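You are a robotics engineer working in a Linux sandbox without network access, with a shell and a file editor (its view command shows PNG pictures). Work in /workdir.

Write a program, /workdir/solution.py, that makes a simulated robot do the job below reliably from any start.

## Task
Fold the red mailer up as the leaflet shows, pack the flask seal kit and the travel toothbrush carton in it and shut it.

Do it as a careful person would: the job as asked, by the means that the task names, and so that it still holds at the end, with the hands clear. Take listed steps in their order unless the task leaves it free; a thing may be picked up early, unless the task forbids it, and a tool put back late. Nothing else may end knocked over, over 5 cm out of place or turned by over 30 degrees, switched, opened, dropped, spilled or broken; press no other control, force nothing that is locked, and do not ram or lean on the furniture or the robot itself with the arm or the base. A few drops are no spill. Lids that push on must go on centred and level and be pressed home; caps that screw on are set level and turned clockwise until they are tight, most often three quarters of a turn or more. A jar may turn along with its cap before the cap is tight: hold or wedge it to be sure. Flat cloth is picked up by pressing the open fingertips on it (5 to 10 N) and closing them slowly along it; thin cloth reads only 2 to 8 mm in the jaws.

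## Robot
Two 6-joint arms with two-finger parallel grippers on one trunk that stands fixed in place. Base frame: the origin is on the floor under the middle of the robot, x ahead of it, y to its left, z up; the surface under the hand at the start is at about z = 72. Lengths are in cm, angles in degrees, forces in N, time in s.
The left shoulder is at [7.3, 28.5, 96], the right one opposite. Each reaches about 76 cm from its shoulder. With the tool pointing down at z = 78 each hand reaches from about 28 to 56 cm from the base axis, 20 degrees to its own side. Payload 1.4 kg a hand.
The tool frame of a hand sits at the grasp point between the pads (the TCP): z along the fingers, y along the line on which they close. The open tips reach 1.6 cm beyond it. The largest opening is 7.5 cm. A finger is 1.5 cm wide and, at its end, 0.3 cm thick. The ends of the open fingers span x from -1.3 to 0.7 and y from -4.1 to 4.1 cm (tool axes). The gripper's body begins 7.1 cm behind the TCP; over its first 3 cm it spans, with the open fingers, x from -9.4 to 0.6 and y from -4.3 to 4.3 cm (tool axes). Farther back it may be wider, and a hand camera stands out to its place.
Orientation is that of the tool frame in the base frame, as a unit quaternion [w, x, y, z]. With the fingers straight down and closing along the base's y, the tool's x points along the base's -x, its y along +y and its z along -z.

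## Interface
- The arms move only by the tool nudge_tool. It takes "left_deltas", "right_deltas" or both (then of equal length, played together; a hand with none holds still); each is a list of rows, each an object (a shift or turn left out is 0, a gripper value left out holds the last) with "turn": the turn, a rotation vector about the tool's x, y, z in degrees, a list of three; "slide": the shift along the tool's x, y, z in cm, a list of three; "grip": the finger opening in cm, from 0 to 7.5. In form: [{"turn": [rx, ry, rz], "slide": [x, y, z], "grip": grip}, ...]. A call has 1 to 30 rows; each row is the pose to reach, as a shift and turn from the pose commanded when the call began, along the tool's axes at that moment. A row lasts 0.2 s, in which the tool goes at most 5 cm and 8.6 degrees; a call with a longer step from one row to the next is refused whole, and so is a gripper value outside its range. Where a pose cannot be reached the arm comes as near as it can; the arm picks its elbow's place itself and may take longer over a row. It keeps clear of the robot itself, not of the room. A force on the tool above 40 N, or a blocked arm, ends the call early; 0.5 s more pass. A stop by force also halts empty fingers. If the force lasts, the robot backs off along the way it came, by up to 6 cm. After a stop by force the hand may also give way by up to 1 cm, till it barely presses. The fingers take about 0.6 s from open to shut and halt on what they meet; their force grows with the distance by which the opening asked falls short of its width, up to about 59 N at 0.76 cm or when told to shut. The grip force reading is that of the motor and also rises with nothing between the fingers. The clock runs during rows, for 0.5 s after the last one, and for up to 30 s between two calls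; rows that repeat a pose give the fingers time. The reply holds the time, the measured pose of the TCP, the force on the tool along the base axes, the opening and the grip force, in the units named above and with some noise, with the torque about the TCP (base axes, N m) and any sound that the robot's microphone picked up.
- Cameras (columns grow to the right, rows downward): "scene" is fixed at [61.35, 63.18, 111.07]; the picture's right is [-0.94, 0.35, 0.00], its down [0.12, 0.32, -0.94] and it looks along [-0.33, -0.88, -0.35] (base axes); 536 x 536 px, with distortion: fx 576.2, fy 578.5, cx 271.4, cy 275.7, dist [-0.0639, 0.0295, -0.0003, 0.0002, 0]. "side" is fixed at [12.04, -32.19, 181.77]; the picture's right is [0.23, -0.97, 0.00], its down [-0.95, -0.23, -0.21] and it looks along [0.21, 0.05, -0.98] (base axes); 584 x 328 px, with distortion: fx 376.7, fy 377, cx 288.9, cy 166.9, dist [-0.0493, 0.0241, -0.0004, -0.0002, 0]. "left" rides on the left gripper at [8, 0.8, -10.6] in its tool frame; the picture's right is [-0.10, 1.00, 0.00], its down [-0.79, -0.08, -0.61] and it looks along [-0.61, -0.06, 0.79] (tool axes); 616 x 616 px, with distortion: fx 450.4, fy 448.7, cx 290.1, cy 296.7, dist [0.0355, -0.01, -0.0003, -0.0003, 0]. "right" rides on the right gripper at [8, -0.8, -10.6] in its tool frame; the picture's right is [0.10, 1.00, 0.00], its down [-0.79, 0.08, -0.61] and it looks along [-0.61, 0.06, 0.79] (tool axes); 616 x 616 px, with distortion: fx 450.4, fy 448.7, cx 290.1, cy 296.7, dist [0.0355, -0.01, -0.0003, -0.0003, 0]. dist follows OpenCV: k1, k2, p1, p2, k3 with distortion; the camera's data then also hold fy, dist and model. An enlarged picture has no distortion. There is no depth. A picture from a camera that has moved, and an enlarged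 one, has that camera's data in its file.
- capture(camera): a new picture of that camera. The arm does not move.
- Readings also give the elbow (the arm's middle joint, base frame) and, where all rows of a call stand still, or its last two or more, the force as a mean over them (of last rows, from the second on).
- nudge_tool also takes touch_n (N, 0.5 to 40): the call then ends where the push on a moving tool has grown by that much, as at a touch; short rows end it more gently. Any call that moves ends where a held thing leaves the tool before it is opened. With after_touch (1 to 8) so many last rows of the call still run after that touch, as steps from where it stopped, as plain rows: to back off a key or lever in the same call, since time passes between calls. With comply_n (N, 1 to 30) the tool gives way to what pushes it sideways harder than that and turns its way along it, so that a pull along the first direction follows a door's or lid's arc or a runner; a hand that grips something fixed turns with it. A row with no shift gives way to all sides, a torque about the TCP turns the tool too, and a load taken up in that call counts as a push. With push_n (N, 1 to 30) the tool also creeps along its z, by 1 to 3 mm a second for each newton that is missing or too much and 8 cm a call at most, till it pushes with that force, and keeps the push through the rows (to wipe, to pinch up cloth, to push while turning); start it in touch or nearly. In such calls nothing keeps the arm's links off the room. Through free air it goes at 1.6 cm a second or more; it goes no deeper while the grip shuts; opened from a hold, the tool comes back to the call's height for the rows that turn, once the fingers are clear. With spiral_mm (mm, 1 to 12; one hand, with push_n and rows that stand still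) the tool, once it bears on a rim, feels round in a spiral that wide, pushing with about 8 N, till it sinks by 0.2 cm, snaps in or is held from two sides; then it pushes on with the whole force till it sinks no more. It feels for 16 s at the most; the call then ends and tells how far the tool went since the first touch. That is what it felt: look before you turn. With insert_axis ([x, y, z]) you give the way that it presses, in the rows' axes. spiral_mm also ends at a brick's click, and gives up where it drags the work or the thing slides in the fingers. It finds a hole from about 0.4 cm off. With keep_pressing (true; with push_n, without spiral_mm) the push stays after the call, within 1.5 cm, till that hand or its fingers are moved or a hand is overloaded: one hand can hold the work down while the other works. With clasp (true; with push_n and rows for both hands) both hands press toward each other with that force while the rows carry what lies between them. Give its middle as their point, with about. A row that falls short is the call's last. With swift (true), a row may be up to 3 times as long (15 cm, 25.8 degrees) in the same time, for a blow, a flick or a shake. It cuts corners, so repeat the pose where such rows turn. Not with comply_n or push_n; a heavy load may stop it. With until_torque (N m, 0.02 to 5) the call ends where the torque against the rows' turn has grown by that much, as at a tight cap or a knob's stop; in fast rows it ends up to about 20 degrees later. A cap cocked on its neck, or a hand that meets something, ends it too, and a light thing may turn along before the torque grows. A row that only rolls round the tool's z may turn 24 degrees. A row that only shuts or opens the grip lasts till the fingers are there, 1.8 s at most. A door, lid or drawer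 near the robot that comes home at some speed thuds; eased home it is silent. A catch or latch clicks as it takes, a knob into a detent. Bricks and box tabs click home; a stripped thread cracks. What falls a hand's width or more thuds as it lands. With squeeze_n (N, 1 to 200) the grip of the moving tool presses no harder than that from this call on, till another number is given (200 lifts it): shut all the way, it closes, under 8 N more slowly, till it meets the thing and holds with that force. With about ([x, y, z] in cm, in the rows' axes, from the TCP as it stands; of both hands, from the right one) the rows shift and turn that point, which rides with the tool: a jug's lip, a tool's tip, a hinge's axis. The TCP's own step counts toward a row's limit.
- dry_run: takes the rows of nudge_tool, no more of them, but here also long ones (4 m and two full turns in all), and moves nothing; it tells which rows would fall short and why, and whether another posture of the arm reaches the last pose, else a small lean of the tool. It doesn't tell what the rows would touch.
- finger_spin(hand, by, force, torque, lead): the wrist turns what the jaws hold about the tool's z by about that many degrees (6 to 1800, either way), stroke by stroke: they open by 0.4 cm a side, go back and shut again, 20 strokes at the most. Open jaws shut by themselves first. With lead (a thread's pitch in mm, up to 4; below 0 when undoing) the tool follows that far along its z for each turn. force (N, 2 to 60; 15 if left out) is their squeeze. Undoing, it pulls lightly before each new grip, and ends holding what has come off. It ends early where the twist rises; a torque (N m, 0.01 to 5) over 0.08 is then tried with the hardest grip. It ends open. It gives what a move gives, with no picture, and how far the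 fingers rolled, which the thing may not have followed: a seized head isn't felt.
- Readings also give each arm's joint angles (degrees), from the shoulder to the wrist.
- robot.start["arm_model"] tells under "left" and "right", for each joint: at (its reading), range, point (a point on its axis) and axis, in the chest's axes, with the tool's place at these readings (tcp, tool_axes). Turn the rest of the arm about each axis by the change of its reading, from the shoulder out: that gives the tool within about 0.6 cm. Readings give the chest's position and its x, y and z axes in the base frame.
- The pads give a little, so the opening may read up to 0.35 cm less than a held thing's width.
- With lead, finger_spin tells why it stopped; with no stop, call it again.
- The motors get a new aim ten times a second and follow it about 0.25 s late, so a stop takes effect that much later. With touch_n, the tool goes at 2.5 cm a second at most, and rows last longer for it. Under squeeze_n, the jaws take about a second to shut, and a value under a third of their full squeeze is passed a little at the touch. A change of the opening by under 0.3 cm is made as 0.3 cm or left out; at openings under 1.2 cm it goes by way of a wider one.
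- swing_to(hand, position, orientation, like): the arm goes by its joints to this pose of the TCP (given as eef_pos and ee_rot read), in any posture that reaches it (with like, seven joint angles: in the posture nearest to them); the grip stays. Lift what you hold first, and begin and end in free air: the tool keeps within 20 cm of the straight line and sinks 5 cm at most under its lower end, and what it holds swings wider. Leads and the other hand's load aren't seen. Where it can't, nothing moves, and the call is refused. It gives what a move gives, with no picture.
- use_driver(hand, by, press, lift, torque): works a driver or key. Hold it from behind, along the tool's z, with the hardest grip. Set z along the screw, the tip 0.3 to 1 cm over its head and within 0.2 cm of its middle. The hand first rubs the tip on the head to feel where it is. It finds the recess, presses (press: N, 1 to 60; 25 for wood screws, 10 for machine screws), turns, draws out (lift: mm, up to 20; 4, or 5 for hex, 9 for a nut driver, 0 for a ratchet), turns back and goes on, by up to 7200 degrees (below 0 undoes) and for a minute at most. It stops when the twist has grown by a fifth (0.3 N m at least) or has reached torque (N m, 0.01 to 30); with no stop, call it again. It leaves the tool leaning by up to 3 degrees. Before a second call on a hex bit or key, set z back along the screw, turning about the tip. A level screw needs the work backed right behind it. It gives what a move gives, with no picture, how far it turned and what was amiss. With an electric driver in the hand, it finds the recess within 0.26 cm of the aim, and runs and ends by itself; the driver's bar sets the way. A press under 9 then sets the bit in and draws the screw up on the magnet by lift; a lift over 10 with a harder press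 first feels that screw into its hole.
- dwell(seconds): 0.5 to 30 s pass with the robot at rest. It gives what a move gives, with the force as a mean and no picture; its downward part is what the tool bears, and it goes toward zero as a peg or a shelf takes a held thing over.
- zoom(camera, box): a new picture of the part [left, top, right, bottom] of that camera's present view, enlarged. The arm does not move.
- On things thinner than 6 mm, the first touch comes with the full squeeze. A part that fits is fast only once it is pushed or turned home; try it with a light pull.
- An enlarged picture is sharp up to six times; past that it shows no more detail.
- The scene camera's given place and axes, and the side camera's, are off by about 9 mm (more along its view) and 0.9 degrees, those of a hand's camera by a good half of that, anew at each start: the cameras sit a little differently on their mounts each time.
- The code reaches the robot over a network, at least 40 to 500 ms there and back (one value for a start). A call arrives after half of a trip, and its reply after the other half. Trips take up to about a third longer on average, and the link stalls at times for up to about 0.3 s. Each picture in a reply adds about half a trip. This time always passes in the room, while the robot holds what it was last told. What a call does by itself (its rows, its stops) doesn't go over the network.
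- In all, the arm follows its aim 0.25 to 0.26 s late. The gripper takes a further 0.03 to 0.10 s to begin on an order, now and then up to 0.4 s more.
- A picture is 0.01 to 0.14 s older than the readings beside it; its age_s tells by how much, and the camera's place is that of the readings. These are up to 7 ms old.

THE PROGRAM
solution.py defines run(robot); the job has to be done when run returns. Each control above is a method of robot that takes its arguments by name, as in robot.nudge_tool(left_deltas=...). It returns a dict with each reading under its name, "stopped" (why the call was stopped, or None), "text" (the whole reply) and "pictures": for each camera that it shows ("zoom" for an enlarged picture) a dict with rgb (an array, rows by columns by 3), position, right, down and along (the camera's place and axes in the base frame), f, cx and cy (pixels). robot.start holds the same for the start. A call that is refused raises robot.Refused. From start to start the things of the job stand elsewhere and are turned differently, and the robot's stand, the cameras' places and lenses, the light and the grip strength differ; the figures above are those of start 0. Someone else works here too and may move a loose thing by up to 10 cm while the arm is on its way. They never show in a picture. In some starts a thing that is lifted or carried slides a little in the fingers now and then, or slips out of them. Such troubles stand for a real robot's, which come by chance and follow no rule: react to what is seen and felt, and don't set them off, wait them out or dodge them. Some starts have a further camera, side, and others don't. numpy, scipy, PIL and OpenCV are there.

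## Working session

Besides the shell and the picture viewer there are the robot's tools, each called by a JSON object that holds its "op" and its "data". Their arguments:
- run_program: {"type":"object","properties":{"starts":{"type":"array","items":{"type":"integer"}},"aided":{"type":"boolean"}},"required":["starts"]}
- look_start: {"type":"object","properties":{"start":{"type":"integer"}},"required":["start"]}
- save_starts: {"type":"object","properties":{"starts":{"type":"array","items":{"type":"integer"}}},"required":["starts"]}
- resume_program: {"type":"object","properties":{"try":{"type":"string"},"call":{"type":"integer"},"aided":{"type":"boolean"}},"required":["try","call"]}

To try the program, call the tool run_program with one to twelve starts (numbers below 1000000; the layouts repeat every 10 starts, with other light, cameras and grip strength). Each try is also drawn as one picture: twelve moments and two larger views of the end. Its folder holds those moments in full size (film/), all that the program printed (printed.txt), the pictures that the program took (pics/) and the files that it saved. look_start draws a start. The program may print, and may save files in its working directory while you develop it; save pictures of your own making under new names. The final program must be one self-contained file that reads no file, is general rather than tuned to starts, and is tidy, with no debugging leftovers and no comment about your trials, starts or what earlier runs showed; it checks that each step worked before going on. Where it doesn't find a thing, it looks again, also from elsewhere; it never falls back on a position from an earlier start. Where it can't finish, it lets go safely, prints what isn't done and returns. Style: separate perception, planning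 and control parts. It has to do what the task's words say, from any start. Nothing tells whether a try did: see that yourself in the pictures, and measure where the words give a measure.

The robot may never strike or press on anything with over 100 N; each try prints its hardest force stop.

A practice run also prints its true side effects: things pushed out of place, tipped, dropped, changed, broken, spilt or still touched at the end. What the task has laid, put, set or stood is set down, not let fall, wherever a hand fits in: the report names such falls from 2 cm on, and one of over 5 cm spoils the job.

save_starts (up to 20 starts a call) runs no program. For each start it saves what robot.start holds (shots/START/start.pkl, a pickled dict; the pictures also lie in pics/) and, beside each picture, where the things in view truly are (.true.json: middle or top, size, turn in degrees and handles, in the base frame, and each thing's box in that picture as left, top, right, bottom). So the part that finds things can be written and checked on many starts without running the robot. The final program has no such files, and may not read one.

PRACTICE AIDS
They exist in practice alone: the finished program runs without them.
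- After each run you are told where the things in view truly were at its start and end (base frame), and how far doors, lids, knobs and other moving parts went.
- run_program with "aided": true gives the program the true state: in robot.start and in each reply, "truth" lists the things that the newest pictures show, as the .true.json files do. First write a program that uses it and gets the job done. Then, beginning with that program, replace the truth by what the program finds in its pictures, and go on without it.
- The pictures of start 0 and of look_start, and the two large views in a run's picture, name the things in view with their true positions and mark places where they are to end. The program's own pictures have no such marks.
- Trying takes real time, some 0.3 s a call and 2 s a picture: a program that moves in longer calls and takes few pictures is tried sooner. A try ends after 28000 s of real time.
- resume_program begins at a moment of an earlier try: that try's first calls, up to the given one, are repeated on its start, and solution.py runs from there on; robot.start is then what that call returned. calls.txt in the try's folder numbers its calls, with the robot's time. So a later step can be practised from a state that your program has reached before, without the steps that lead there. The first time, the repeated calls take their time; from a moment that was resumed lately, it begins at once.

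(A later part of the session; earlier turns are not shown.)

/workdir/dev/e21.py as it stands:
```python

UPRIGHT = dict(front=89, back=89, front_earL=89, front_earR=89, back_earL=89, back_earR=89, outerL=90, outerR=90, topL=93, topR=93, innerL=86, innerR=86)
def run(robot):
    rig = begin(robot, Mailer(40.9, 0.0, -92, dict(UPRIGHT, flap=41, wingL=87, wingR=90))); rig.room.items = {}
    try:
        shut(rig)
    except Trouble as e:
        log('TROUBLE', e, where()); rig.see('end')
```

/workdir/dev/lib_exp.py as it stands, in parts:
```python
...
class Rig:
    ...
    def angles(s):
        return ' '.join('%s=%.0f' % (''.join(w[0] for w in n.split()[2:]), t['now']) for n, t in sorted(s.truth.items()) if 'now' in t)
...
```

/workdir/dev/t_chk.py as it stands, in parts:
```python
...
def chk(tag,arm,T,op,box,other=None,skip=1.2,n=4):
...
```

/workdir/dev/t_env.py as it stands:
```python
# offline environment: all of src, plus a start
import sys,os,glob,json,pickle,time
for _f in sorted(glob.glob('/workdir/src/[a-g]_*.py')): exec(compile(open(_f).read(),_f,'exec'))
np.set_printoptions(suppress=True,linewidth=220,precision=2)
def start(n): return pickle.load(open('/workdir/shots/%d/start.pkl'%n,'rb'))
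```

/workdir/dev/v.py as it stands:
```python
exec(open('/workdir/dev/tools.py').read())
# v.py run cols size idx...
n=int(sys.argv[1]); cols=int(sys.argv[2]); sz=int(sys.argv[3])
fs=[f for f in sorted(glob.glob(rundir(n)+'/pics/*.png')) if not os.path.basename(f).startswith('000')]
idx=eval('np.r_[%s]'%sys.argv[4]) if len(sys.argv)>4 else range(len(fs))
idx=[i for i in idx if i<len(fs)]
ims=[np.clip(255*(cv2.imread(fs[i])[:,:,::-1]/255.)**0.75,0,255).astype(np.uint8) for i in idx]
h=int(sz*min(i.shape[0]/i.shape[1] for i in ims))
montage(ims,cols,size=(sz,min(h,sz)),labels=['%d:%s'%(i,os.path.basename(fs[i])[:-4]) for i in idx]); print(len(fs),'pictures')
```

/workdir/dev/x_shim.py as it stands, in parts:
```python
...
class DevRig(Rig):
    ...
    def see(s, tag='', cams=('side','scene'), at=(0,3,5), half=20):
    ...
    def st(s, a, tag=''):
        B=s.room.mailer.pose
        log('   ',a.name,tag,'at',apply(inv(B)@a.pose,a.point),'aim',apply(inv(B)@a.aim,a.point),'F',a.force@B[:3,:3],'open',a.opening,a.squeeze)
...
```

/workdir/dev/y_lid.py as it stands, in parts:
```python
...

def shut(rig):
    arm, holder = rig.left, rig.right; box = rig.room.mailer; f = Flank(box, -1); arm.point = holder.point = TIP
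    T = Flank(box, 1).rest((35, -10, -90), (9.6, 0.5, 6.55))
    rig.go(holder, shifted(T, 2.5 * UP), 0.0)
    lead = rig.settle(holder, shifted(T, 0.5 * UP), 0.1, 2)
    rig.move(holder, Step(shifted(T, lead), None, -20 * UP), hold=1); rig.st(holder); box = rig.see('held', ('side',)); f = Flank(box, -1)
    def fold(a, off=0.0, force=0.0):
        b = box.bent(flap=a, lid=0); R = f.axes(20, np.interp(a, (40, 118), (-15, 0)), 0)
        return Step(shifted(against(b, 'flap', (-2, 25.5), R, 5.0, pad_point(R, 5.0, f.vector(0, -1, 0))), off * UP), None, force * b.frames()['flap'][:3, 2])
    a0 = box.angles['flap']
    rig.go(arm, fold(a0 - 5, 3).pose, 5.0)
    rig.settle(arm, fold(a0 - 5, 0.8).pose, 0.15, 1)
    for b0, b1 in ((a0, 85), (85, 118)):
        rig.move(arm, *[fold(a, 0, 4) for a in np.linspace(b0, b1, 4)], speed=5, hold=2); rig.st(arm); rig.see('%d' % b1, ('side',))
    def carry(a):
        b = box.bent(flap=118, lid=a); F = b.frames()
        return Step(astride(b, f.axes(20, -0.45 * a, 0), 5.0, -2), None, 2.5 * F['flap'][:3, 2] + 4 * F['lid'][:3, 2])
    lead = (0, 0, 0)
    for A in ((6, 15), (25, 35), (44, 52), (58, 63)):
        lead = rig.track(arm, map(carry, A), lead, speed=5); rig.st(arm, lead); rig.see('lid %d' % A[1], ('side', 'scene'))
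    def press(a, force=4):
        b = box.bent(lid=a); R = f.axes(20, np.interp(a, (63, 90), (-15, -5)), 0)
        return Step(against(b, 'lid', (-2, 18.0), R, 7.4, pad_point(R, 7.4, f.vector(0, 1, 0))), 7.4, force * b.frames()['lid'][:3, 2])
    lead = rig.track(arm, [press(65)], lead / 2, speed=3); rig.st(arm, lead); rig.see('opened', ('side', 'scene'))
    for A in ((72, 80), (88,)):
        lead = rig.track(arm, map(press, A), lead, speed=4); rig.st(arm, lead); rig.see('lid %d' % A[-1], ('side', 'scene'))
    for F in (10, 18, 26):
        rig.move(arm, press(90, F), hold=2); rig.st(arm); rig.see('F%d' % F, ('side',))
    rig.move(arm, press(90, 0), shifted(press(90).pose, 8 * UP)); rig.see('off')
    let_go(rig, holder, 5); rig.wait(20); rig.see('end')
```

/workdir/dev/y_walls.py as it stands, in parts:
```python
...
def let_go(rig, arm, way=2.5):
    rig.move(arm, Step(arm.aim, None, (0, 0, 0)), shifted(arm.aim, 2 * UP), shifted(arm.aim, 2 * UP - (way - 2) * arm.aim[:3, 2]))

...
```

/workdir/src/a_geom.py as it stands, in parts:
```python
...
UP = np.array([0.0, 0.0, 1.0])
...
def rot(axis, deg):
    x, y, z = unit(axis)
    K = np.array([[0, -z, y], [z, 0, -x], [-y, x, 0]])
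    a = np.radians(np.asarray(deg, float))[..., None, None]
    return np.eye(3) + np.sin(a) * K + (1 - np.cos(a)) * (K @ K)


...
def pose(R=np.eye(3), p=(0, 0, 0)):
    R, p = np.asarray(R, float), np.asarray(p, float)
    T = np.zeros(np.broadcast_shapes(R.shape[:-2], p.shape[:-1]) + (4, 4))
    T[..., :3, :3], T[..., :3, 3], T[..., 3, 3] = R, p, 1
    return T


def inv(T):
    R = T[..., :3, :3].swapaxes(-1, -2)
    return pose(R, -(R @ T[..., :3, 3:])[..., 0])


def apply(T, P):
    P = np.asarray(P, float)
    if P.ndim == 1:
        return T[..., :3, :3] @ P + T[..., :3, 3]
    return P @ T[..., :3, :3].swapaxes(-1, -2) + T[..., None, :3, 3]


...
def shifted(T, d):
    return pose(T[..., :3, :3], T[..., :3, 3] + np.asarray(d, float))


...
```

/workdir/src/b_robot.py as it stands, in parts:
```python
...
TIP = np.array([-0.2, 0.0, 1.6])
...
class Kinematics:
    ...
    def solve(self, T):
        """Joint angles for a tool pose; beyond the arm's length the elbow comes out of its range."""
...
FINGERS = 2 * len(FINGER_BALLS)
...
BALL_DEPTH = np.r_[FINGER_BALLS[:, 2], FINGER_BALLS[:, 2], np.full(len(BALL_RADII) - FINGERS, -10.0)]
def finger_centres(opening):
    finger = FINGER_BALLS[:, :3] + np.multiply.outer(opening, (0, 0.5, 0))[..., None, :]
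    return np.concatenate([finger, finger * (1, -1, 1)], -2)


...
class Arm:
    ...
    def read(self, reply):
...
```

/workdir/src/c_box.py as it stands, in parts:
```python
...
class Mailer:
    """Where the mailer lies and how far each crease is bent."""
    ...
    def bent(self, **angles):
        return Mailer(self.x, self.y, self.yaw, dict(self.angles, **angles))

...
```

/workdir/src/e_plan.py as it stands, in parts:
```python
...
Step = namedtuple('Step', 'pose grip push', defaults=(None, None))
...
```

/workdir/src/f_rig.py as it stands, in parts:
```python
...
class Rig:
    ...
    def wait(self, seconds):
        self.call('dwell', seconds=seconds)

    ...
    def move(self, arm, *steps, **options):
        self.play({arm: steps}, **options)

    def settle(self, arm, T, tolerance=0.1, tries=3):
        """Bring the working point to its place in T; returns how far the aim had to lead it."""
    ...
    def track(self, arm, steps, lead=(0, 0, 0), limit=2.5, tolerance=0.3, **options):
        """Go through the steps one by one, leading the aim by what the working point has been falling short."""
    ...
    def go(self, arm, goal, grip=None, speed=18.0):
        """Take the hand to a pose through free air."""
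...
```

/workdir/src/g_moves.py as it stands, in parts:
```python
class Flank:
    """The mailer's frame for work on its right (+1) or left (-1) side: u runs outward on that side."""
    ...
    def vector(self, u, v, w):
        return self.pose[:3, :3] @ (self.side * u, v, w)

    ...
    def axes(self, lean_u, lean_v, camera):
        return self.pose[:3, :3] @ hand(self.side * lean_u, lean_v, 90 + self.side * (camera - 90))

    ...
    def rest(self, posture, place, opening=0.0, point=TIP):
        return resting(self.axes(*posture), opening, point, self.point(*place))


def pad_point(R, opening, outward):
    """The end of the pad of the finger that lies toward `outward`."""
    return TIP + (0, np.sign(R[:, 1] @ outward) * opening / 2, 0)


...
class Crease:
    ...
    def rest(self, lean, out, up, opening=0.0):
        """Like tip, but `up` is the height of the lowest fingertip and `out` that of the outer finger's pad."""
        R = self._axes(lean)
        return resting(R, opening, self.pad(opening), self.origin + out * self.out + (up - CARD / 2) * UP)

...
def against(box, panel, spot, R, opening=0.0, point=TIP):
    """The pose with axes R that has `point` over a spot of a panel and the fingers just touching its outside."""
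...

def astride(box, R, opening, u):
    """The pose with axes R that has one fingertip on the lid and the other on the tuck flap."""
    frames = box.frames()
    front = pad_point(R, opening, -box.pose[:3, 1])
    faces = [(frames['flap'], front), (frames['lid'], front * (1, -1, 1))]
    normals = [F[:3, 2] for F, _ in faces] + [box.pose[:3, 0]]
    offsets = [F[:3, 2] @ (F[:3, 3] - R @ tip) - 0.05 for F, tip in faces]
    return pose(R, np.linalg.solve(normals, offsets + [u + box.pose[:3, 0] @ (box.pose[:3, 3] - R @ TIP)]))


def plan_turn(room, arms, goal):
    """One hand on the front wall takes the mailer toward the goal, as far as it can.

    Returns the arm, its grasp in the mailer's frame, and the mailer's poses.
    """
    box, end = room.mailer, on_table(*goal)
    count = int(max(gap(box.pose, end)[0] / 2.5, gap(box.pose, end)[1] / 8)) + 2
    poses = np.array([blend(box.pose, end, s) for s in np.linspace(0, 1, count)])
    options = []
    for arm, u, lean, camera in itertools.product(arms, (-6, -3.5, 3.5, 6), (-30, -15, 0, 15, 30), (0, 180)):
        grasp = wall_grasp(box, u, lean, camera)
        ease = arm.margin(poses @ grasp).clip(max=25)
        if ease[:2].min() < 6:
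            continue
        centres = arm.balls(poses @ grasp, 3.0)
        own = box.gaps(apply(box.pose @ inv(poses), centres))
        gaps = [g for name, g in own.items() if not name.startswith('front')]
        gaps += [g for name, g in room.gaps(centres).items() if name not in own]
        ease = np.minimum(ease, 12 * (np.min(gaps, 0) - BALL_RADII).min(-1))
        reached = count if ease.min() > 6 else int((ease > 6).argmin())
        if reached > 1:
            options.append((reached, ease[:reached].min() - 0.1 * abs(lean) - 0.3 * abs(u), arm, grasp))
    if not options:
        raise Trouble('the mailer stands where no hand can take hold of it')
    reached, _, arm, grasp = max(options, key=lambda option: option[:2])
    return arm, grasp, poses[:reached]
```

View /tmp/a.png

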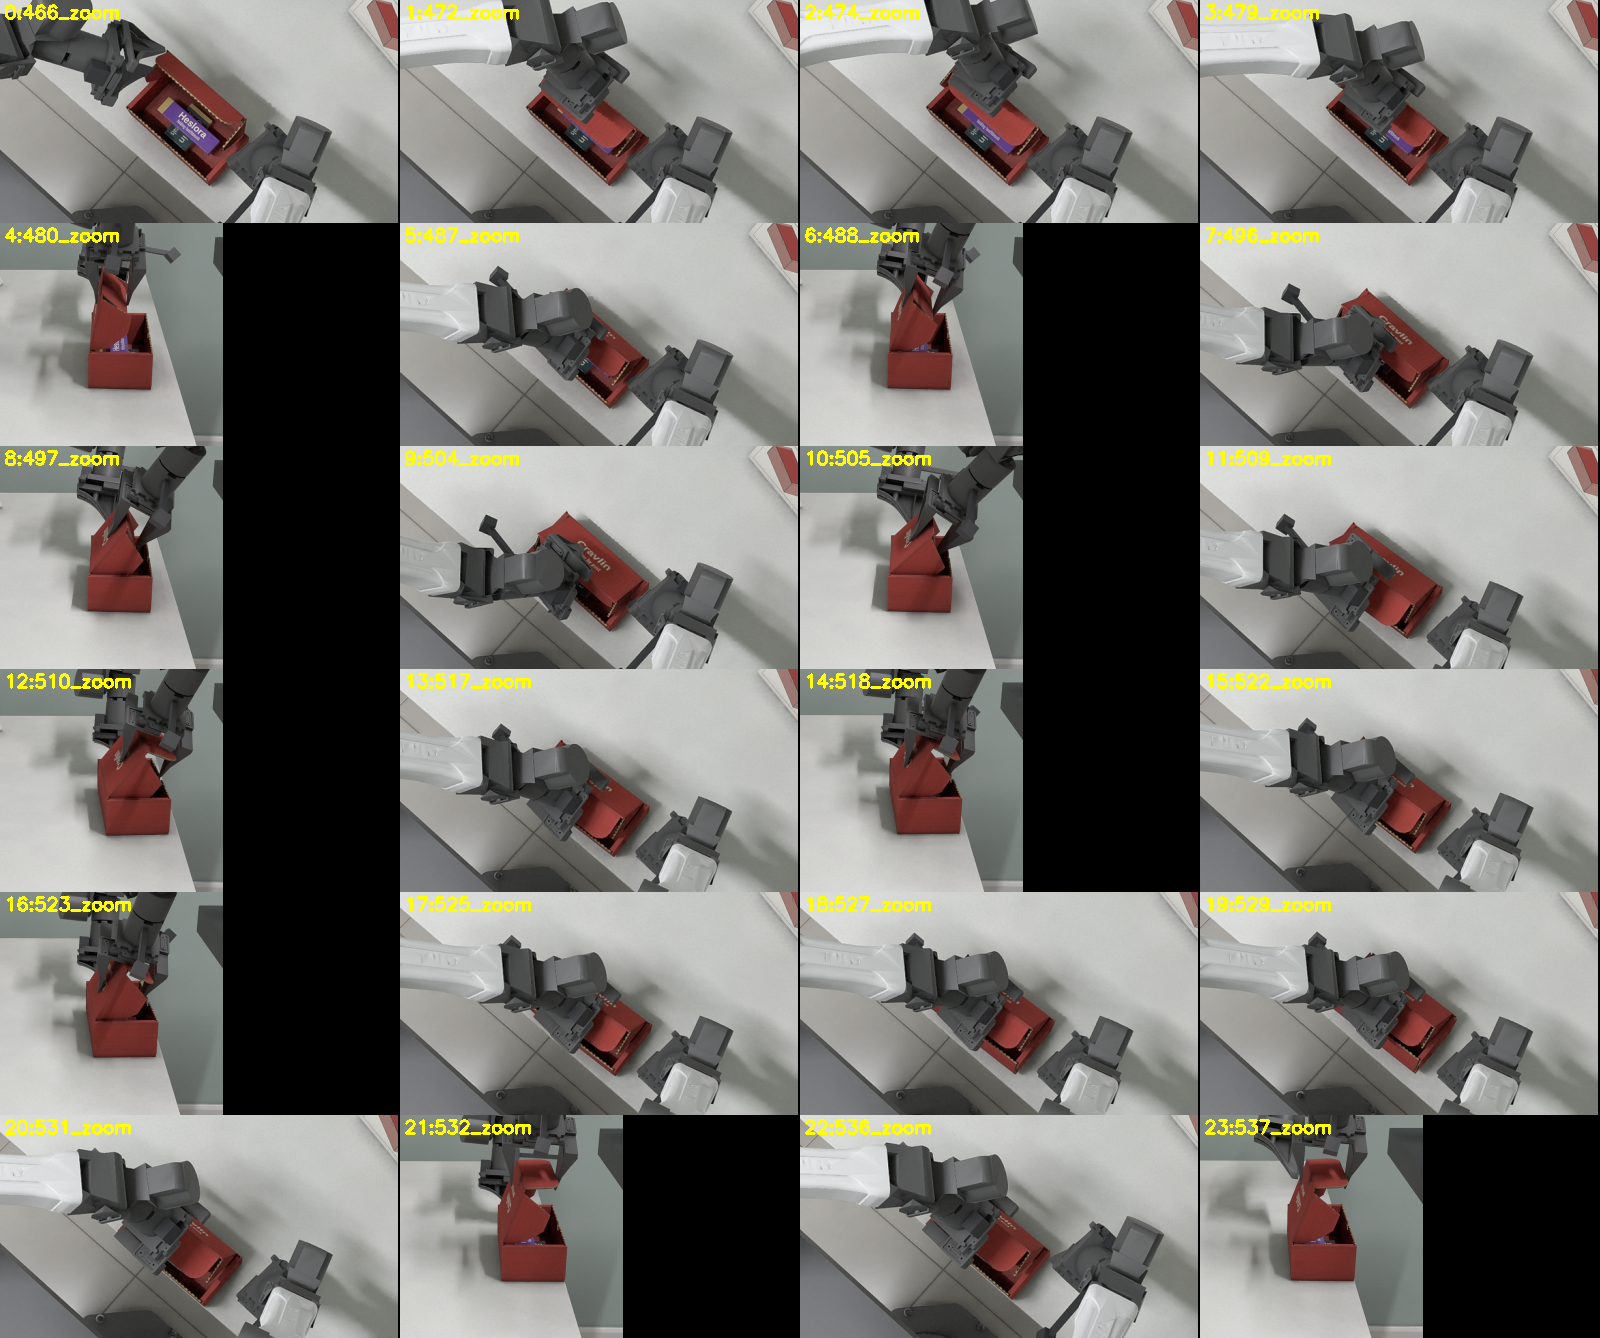

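```bash
cd /workdir; python3 - <<'E'
import re
s=open('src/g_moves.py').read()
a=s.index('def astride'); b=s.index('def plan_turn')
s=s[:a]+'''def astride(box, R, opening, u):
    """The pose with axes R that has one fingertip on the lid and the other on the tuck flap."""
    frames, across = box.frames(), box.pose[:3, 0]
    tips = finger_centres(opening)[BALL_DEPTH[:FINGERS] > 1] @ R.T
    ahead = (tips - tips.mean(0)) @ R[:, 1] * (R[:, 1] @ box.pose[:3, 1]) < 0
    faces = [(frames['flap'], tips[ahead]), (frames['lid'], tips[~ahead])]
    offsets = [F[:3, 2] @ F[:3, 3] - (finger @ F[:3, 2]).max() - 0.17 for F, finger in faces]
    offsets.append(u + across @ (box.pose[:3, 3] - R @ TIP))
    return pose(R, np.linalg.solve([F[:3, 2] for F, _ in faces] + [across], offsets))


'''+s[b:]
open('src/g_moves.py','w').write(s)
E
cat > /tmp/t.py <<'E'
exec(open('/workdir/dev/t_chk.py').read())
UPRIGHT = dict(front=89, back=90, front_earL=89, front_earR=89, back_earL=89, back_earR=89, outerL=90, outerR=90, topL=93, topR=93, innerL=86, innerR=86)
box=Mailer(41,0,-90,dict(UPRIGHT,flap=41,wingL=88,wingR=88)); f=Flank(box,-1)
H=Flank(box,1).rest((35,-10,-90),(9.6,0.5,6.55))
for lean,cam in ((20,0),(35,0),(20,180),(35,180)):
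  print(lean,cam)
  for a in (5,20,40,55,62,66):
    b=box.bent(lid=a,flap=116); F=b.frames()
    Rm=f.pose[:3,:3]@rot((1,0,0),a-8)@f.pose[:3,:3].T@f.axes(lean,0,cam)
    T=astride(b,Rm,3.8,-2)
    fr=pad_point(Rm,3.8,f.vector(0,-1,0))
    chk('%d d%.1f r%.1f'%(a,21.3-apply(inv(F['lid'])@T,fr*(1,-1,1))[1],apply(inv(F['flap'])@T,fr)[1]-21.3),L,T,3.8,b,(R,H,0))
E
python3 /tmp/t.py
```

```text
20 0
5 d2.1 r3.9 m  27 q[ 34  44  67  61  72 -54] | lid:0.2(f1) flap:0.4(f2) wingL:4.4(f5) wingR:6.8(f7) | tip flap:-0.0 lid:-0.0 | arms 9.1
20 d2.1 r3.9 m  54 q[ 39  29  96  34  82 -52] | lid:0.2(f1) flap:0.4(f2) wingL:4.4(f5) wingR:6.8(f7) | tip flap:-0.0 lid:-0.0 | arms 9.1
40 d2.1 r3.9 m  53 q[ 47  20 122   1  98 -51] | lid:0.2(f1) flap:0.4(f2) zone1:3.8(arm) wingL:4.4(f5) | tip lid:-0.0 flap:-0.0 | arms 8.6
55 d2.1 r3.9 m  39 q[ 53  23 136 -27 110 -54] | lid:0.2(f1) flap:0.4(f2) front:2.1(f1) zone1:3.8(arm) | tip flap:-0.0 lid:-0.0 | arms 9.2
62 d2.1 r3.9 m  34 q[ 56  29 141 -41 116 -57] | lid:0.2(f1) flap:0.4(f2) front:0.9(f1) zone0:2.1(palm) | tip lid:-0.0 flap:-0.0 | arms 9.9
66 d2.1 r3.9 m  33 q[ 57  33 142 -50 119 -59] | lid:0.2(f1) front:0.2(f1) flap:0.4(f2) zone0:0.4(palm) | tip flap:-0.0 lid:-0.0 | arms 10.3
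35 0
5 d1.9 r3.8 m  43 q[ 28  36  83  45  58 -56] | lid:0.1(f1) flap:0.4(f2) wingL:3.0(f7) back:8.4(f1) | tip flap:-0.0 lid:-0.0 | arms 11.9
20 d1.9 r3.8 m  55 q[ 33  23 108  20  67 -55] | lid:0.1(f1) flap:0.4(f2) wingL:3.0(f7) zone1:6.7(arm) | tip lid:-0.0 flap:-0.0 | arms 11.9
40 d1.9 r3.8 m  42 q[ 41  16 133 -14  81 -56] | lid:0.1(f1) flap:0.4(f2) wingL:3.0(f7) zone1:3.6(arm) | tip lid:-0.0 flap:-0.0 | arms 11.4
55 d1.9 r3.8 m  29 q[ 47  22 146 -44  92 -60] | lid:0.1(f1) flap:0.4(f2) front:2.1(f1) wingL:3.0(f7) | tip lid:-0.0 flap:-0.0 | arms 11.7
62 d1.9 r3.8 m  25 q[ 49  29 150 -60  97 -63] | lid:0.1(f1) flap:0.4(f2) front:0.9(f1) zone0:1.7(arm) | tip flap:-0.0 lid:-0.0 | arms 11.7
66 d1.9 r3.8 m  18 q[ 50  35 151 -70 100 -65] | zone0:-0.3(arm) lid:0.1(f1) front:0.2(f1) flap:0.4(f2) | tip flap:-0.0 lid:-0.0 | arms 11.6
20 180
5 d2.1 r3.9 m   2 q[ 25  37  85  52  71 116] | lid:0.1(f1) flap:0.4(f3) wingL:0.7(f5) back:8.2(f1) | tip flap:-0.0 lid:-0.0 | arms 12.5
20 d2.1 r3.9 m  -1 q[ 29  24 110  27  78 119] | lid:0.1(f1) flap:0.4(f3) wingL:0.7(f5) zone1:7.7(arm) | tip flap:-0.0 lid:-0.0 | arms 12.2
40 d2.1 r3.9 m  -1 q[ 35  17 135  -9  90 119] | lid:0.1(f1) flap:0.4(f3) wingL:0.7(f5) front:4.5(f1) | tip flap:-0.0 lid:-0.0 | arms 11.8
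55 d2.1 r3.9 m   1 q[ 40  23 148 -40 100 117] | lid:0.1(f1) flap:0.4(f3) wingL:0.7(f5) front:2.0(f1) | tip lid:-0.0 flap:-0.0 | arms 11.5
62 d2.1 r3.9 m   4 q[ 42  30 152 -57 105 114] | lid:0.1(f1) flap:0.4(f3) wingL:0.7(f5) front:0.8(f2) | tip flap:-0.0 lid:-0.0 | arms 11.4
66 d2.1 r3.9 m   6 q[ 43  36 153 -67 107 112] | front:0.1(f2) lid:0.1(f1) zone0:0.2(arm) flap:0.4(f3) | tip lid:-0.0 flap:-0.0 | arms 11.3
35 180
5 d1.9 r3.9 m   4 q[ 20  35  96  38  56 114] | lid:0.1(f1) flap:0.3(f1) wingL:0.4(f5) back:7.8(f7) | tip lid:-0.0 flap:-0.0 | arms 12.6
20 d1.9 r3.9 m   2 q[ 23  25 117  13  63 116] | lid:0.1(f1) flap:0.3(f1) wingL:0.4(f5) topL:6.8(f7) | tip flap:-0.0 lid:-0.0 | arms 12.4
40 d1.9 r3.9 m   4 q[ 28  21 139 -23  72 114] | lid:0.1(f1) flap:0.3(f1) wingL:0.4(f5) front:3.3(f7) | tip lid:-0.0 flap:-0.0 | arms 12.0
55 d1.9 r3.9 m   7 q[ 31  30 150 -55  80 111] | lid:0.1(f1) flap:0.3(f1) wingL:0.4(f5) front:1.4(f5) | tip flap:-0.0 lid:-0.0 | arms 11.7
62 d1.9 r3.9 m   9 q[ 33  38 153 -71  83 109] | lid:0.1(f1) innerL:0.1(f5) front:0.1(f5) front_earL:0.3(f5) | tip flap:-0.0 lid:-0.0 | arms 11.6
66 d1.9 r3.9 m   8 q[ 33  43 153 -80  84 107] | front:-0.4(f5) front_earL:-0.0(f5) lid:0.1(f1) topL:0.2(f5) | tip flap:-0.0 lid:-0.0 | arms 11.5
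```

```bash
cd /workdir; python3 - <<'E'
s=open('dev/y_lid.py').read()
a=s.index('def shut')
s=s[:a]+'''def shut(rig):
    arm, holder = rig.left, rig.right; box = rig.room.mailer; f = Flank(box, -1); arm.point = holder.point = TIP
    T = Flank(box, 1).rest((35, -10, -90), (9.6, 0.5, 6.55))
    rig.go(holder, shifted(T, 2.5 * UP), 0.0)
    lead = rig.settle(holder, shifted(T, 0.5 * UP), 0.1, 2)
    rig.move(holder, Step(shifted(T, lead), None, -20 * UP), hold=1); rig.st(holder); box = rig.see('held', ('side',)); f = Flank(box, -1)
    def axes(pitch): return rot(f.vector(-1, 0, 0), pitch) @ f.axes(22, 0, 0)
    def fold(a, off=0.0, force=0.0):
        b = box.bent(flap=a, lid=0); R = axes(np.interp(a, (40, 116), (15, 0)))
        return Step(shifted(against(b, 'flap', (-2, 25.3), R, 5.0, pad_point(R, 5.0, f.vector(0, -1, 0))), off * UP), None, force * b.frames()['flap'][:3, 2])
    a0 = box.angles['flap']
    rig.go(arm, fold(a0 - 5, 3).pose, 5.0)
    rig.settle(arm, fold(a0 - 5, 0.8).pose, 0.15, 1)
    for b0, b1 in ((a0, 85), (85, 112)):
        rig.move(arm, *[fold(a, 0, 4) for a in np.linspace(b0, b1, 4)], speed=5, hold=2); rig.st(arm); rig.see('%d' % b1, ('side',))
    def carry(a):
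        b = box.bent(flap=116, lid=a); F = b.frames()
        return Step(astride(b, axes(a - 8), 3.8, -2), 3.8, 5.5 * F['flap'][:3, 2] + 2.9 * F['lid'][:3, 2])
    lead = (0, 0, 0)
    for A in ((8,), (16, 25), (35, 44), (52, 58), (63,)):
        lead = rig.track(arm, map(carry, A), lead, speed=5); rig.st(arm, lead); rig.see('lid %d' % A[-1], ('side', 'scene'))
    def press(a, pitch, force=3.0, off=0.0):
        b = box.bent(lid=a); R = axes(pitch); n = b.frames()['lid'][:3, 2]
        return Step(shifted(against(b, 'lid', (-2, 19.3), R, 3.8, pad_point(R, 3.8, f.vector(0, 1, 0))), -off * n), None, force * n)
    for A in (((64, 47), (66, 38)), ((70, 28), (75, 20)), ((82, 12), (89, 8))):
        lead = rig.track(arm, [press(*p) for p in A], lead * 0.7, speed=4); rig.st(arm, lead); rig.see('lid %d' % A[-1][0], ('side', 'scene'))
    for F in (10, 18, 26):
        rig.move(arm, press(90, 8, F), hold=2); rig.st(arm); rig.see('F%d' % F, ('side',))
    rig.move(arm, press(90, 8, 0), press(90, 8, 0, 6)); rig.see('off')
    let_go(rig, holder, 5); rig.wait(20); rig.see('end'); rig.wait(30); rig.see('later')
'''
open('dev/y_lid.py','w').write(s)
E
dev/mk2.sh dev/y_items.py dev/y_drag.py dev/y_walls.py dev/y_ears.py dev/y_side.py dev/y_lid.py dev/e21.py && python3 dev/mock2.py 4 100000 | grep '!!\|TROU\|ok\|mock'
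```

```text
ok 73 calls 127 s robot 6 s cpu
```

{"op": "resume_program", "data": {"try": "057_start4", "call": 406, "aided": true}}

```text
start 4: the program ran to its end; ended at 908 s after 83 calls; force stops 0; side effects: none; picture: runs/061_start4/film.png
truly, at the start (base frame, cm): red mailer middle [45.6, 6.1, 72.1], turned -102.0 degrees; flask seal kit middle [56.2, 40.2, 72.9], turned -168.0 degrees; red mailer inside top [46.0, 6.0, 72.3], turned -102.0 degrees; travel toothbrush carton middle [52.6, -21.5, 72.9], turned -156.0 degrees; red mailer right inner wall middle [41.3, -13.3, 72.1], turned to -0.0 degrees (shut 90.0, open 0.0); red mailer right wall top middle [42.0, -10.0, 72.1], turned to -0.0 degrees (shut 90.0, open 0.0); red mailer left inner wall middle [49.9, 25.5, 72.1], turned to -0.0 degrees (shut 90.0, open 0.0)
truly, at the end (base frame, cm): red mailer middle [40.7, 0.3, 72.1], turned -91.0 degrees; flask seal kit middle [40.7, 0.4, 73.2], turned 180.0 degrees; travel toothbrush carton middle [40.8, 0.3, 75.0], turned -90.0 degrees; red mailer right wall top middle [40.6, -9.2, 78.4], turned to 94.0 degrees (shut 90.0, open 0.0); red mailer right lid wing middle [40.7, -8.4, 75.9], turned to 90.0 degrees (shut 90.0, open 0.0); red mailer right outer wall middle [40.6, -9.5, 75.3], turned to 89.6 degrees (shut 90.0, open 0.0); red mailer lid middle [40.7, 0.3, 78.2], turned to 91.4 degrees (shut 90.0, open 0.0); red mailer right inner wall middle [40.6, -8.8, 75.3], turned to 85.3 degrees (shut 90.0, open 0.0); red mailer right front ear middle [37.7, -9.2, 75.2], turned to 89.4 degrees (shut 90.0, open 0.0); red mailer right back ear middle [43.4, -9.2, 75.1], turned to 89.5 degrees (shut 90.0, open 0.0);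 red mailer front wall middle [35.5, 0.4, 75.3], turned to 89.2 degrees (shut 90.0, open 0.0); red mailer left wall top middle [40.8, 9.8, 78.4], turned to 93.2 degrees (shut 90.0, open 0.0); red mailer tuck flap middle [35.8, 0.4, 75.2], turned to 88.2 degrees (shut 90.0, open 0.0); red mailer left lid wing middle [40.9, 9.1, 75.9], turned to 89.0 degrees (shut 90.0, open 0.0); red mailer left front ear middle [37.9, 9.9, 75.2], turned to 89.4 degrees (shut 90.0, open 0.0); red mailer left inner wall middle [40.8, 9.5, 75.3], turned to 86.1 degrees (shut 90.0, open 0.0)
truly, parts that move: red mailer right inner wall turns from 90 (shut) to 0 (open) degrees: -0 at the start, -0 to 85.3 on the way, 85.3 at the end; red mailer right wall top turns from 90 (shut) to 0 (open) degrees: -0 at the start, -0 to 94.2 on the way, 94 at the end; red mailer left inner wall turns from 90 (shut) to 0 (open) degrees: -0 at the start, -0 to 86.1 on the way, 86.1 at the end; red mailer right front ear turns from 90 (shut) to 0 (open) degrees: 89.4 at the start, 89.4 to 90 on the way, 89.4 at the end; red mailer right outer wall turns from 90 (shut) to 0 (open) degrees: 89.6 at the start, 89.6 to 90.4 on the way, 89.6 at the end; red mailer right lid wing turns from 90 (shut) to 0 (open) degrees: 90 at the start, 90 to 90 on the way, 90 at the end; red mailer tuck flap turns from 90 (shut) to 0 (open) degrees: 40.9 at the start, 40.9 to 129.2 on the way, 88.2 at the end; red mailer left lid wing turns from 90 (shut) to 0 (open) degrees: 86.6 at the start, 86.6 to 89 on the way, 89 at the end
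```

```bash
cd /workdir; dev/l3 1 61; python3 dev/v.py 61 6 300 '4:30'
```

```text
 item kit [40.9, 0.1, 73.2] 178.0 0 [7.5, 5.2, 1.8]
 item carton [40.9, 0.0, 75.0] -91.0 0 [12.5, 3.2, 1.8]
 right at [9.89, -0.1, 6.24] aim [9.61, 0.63, 6.75] F [2.82, 2.3, 20.3] open 0.0 45.2
#7 held box 40.9 0.0 -92 back=89 flap=41 front=89 wingL=87 wingR=90
 left at [-2.35, 3.2, 17.31] aim [-2.0, 3.89, 17.3] F [-2.26, -4.02, 4.24] open 5.03 0.5
#13 85 box 40.9 0.0 -92 back=91 flap=71 front=89 lid=10 wingL=87 wingR=90
 left at [-2.33, 3.69, 15.63] aim [-2.0, 4.02, 15.12] F [-3.06, -7.79, 5.28] open 5.04 0.2
#15 112 box 40.9 0.0 -92 back=91 flap=106 front=89 lid=8 wingL=87 wingR=90
 left [0.73, -0.51, 0.91] at [-2.16, 2.21, 13.81] aim [-1.63, 3.04, 14.85] F [-2.19, -3.08, 2.4] open 3.78 1.8
#20 lid 8 box 40.9 0.0 -92 back=91 flap=123 front=89 lid=8 wingL=87 wingR=90
 left [-0.9, -1.31, 1.13] at [-2.23, 0.57, 13.27] aim [-0.82, -0.36, 14.35] F [-0.83, 3.77, 0.4] open 3.8 3.4
#28 lid 25 box 40.7 0.1 -91 back=91 flap=126 front=90 lid=17 wingL=87 wingR=90
 left [-1.11, -0.94, -0.28] at [-1.61, -1.22, 11.41] aim [-0.74, -2.34, 11.05] F [-0.77, -1.51, 3.9] open 3.78 2.0
#35 lid 44 box 40.6 0.1 -91 flap=126 front=90 lid=37 wingL=88 wingR=90
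 left [-1.05, 0.42, -1.15] at [-1.7, -2.15, 9.55] aim [-2.17, -3.2, 8.34] F [1.11, -0.28, 3.6] open 3.8 3.0
#43 lid 58 box 40.6 0.1 -91 flap=125 front=90 lid=53 wingL=88 wingR=90
 left [-0.88, 0.74, -1.33] at [-1.72, -2.48, 8.76] aim [-2.52, -3.34, 7.41] F [2.89, 0.45, 3.3] open 3.8 1.8
#47 lid 63 box 40.6 0.1 -91 flap=124 front=90 lid=59 wingL=88 wingR=90
 left [1.55, -0.73, 1.82] at [-2.14, -1.55, 12.0] aim [-1.34, 0.13, 13.93] F [-1.89, -0.73, 4.2] open 3.77 1.3
#54 lid 66 box 40.6 0.1 -91 flap=114 front=90 lid=39 wingL=88 wingR=90
 left [0.03, 0.08, 0.13] at [-1.75, -3.48, 8.25] aim [-1.9, -3.51, 8.35] F [0.37, 1.51, 1.9] open 3.77 0.8
#61 lid 75 box 40.6 0.1 -91 flap=103 front=90 lid=72 wingL=89 wingR=90
 left [-0.62, 0.39, -0.18] at [-1.92, -3.87, 6.92] aim [-2.32, -4.57, 6.69] F [2.13, 4.14, 3.0] open 3.76 0.5
#67 lid 89 box 40.6 0.1 -91 flap=94 front=89 lid=86 wingL=89 wingR=90
 left at [-2.18, -4.09, 6.2] aim [-1.98, -4.11, 6.62] F [-1.36, -3.21, 8.94] open 3.76 0.3
#69 F10 box 40.6 0.1 -91 flap=88 front=89 lid=92 wingL=89 wingR=90
 left at [-2.35, -4.08, 6.09] aim [-1.98, -4.11, 6.62] F [0.19, -2.08, 17.32] open 3.76 0.5
#71 F18 box 40.6 0.1 -91 flap=88 front=89 lid=92 wingL=89 wingR=90
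 left at [-2.75, -4.38, 5.66] aim [-1.98, -4.11, 6.62] F [-0.44, -3.6, 23.72] open 3.76 0.3
#73 F26 box 40.6 0.1 -91 flap=88 front=89 lid=92 wingL=89 wingR=90
#76 off box 40.6 0.1 -91 back=91 flap=88 front=89 lid=92 wingL=89 wingR=90
#80 end box 40.7 0.3 -91 flap=88 front=89 lid=91 wingL=89 wingR=90
#83 later box 40.7 0.3 -91 flap=88 front=89 lid=91 wingL=89 wingR=90
28 pictures
```

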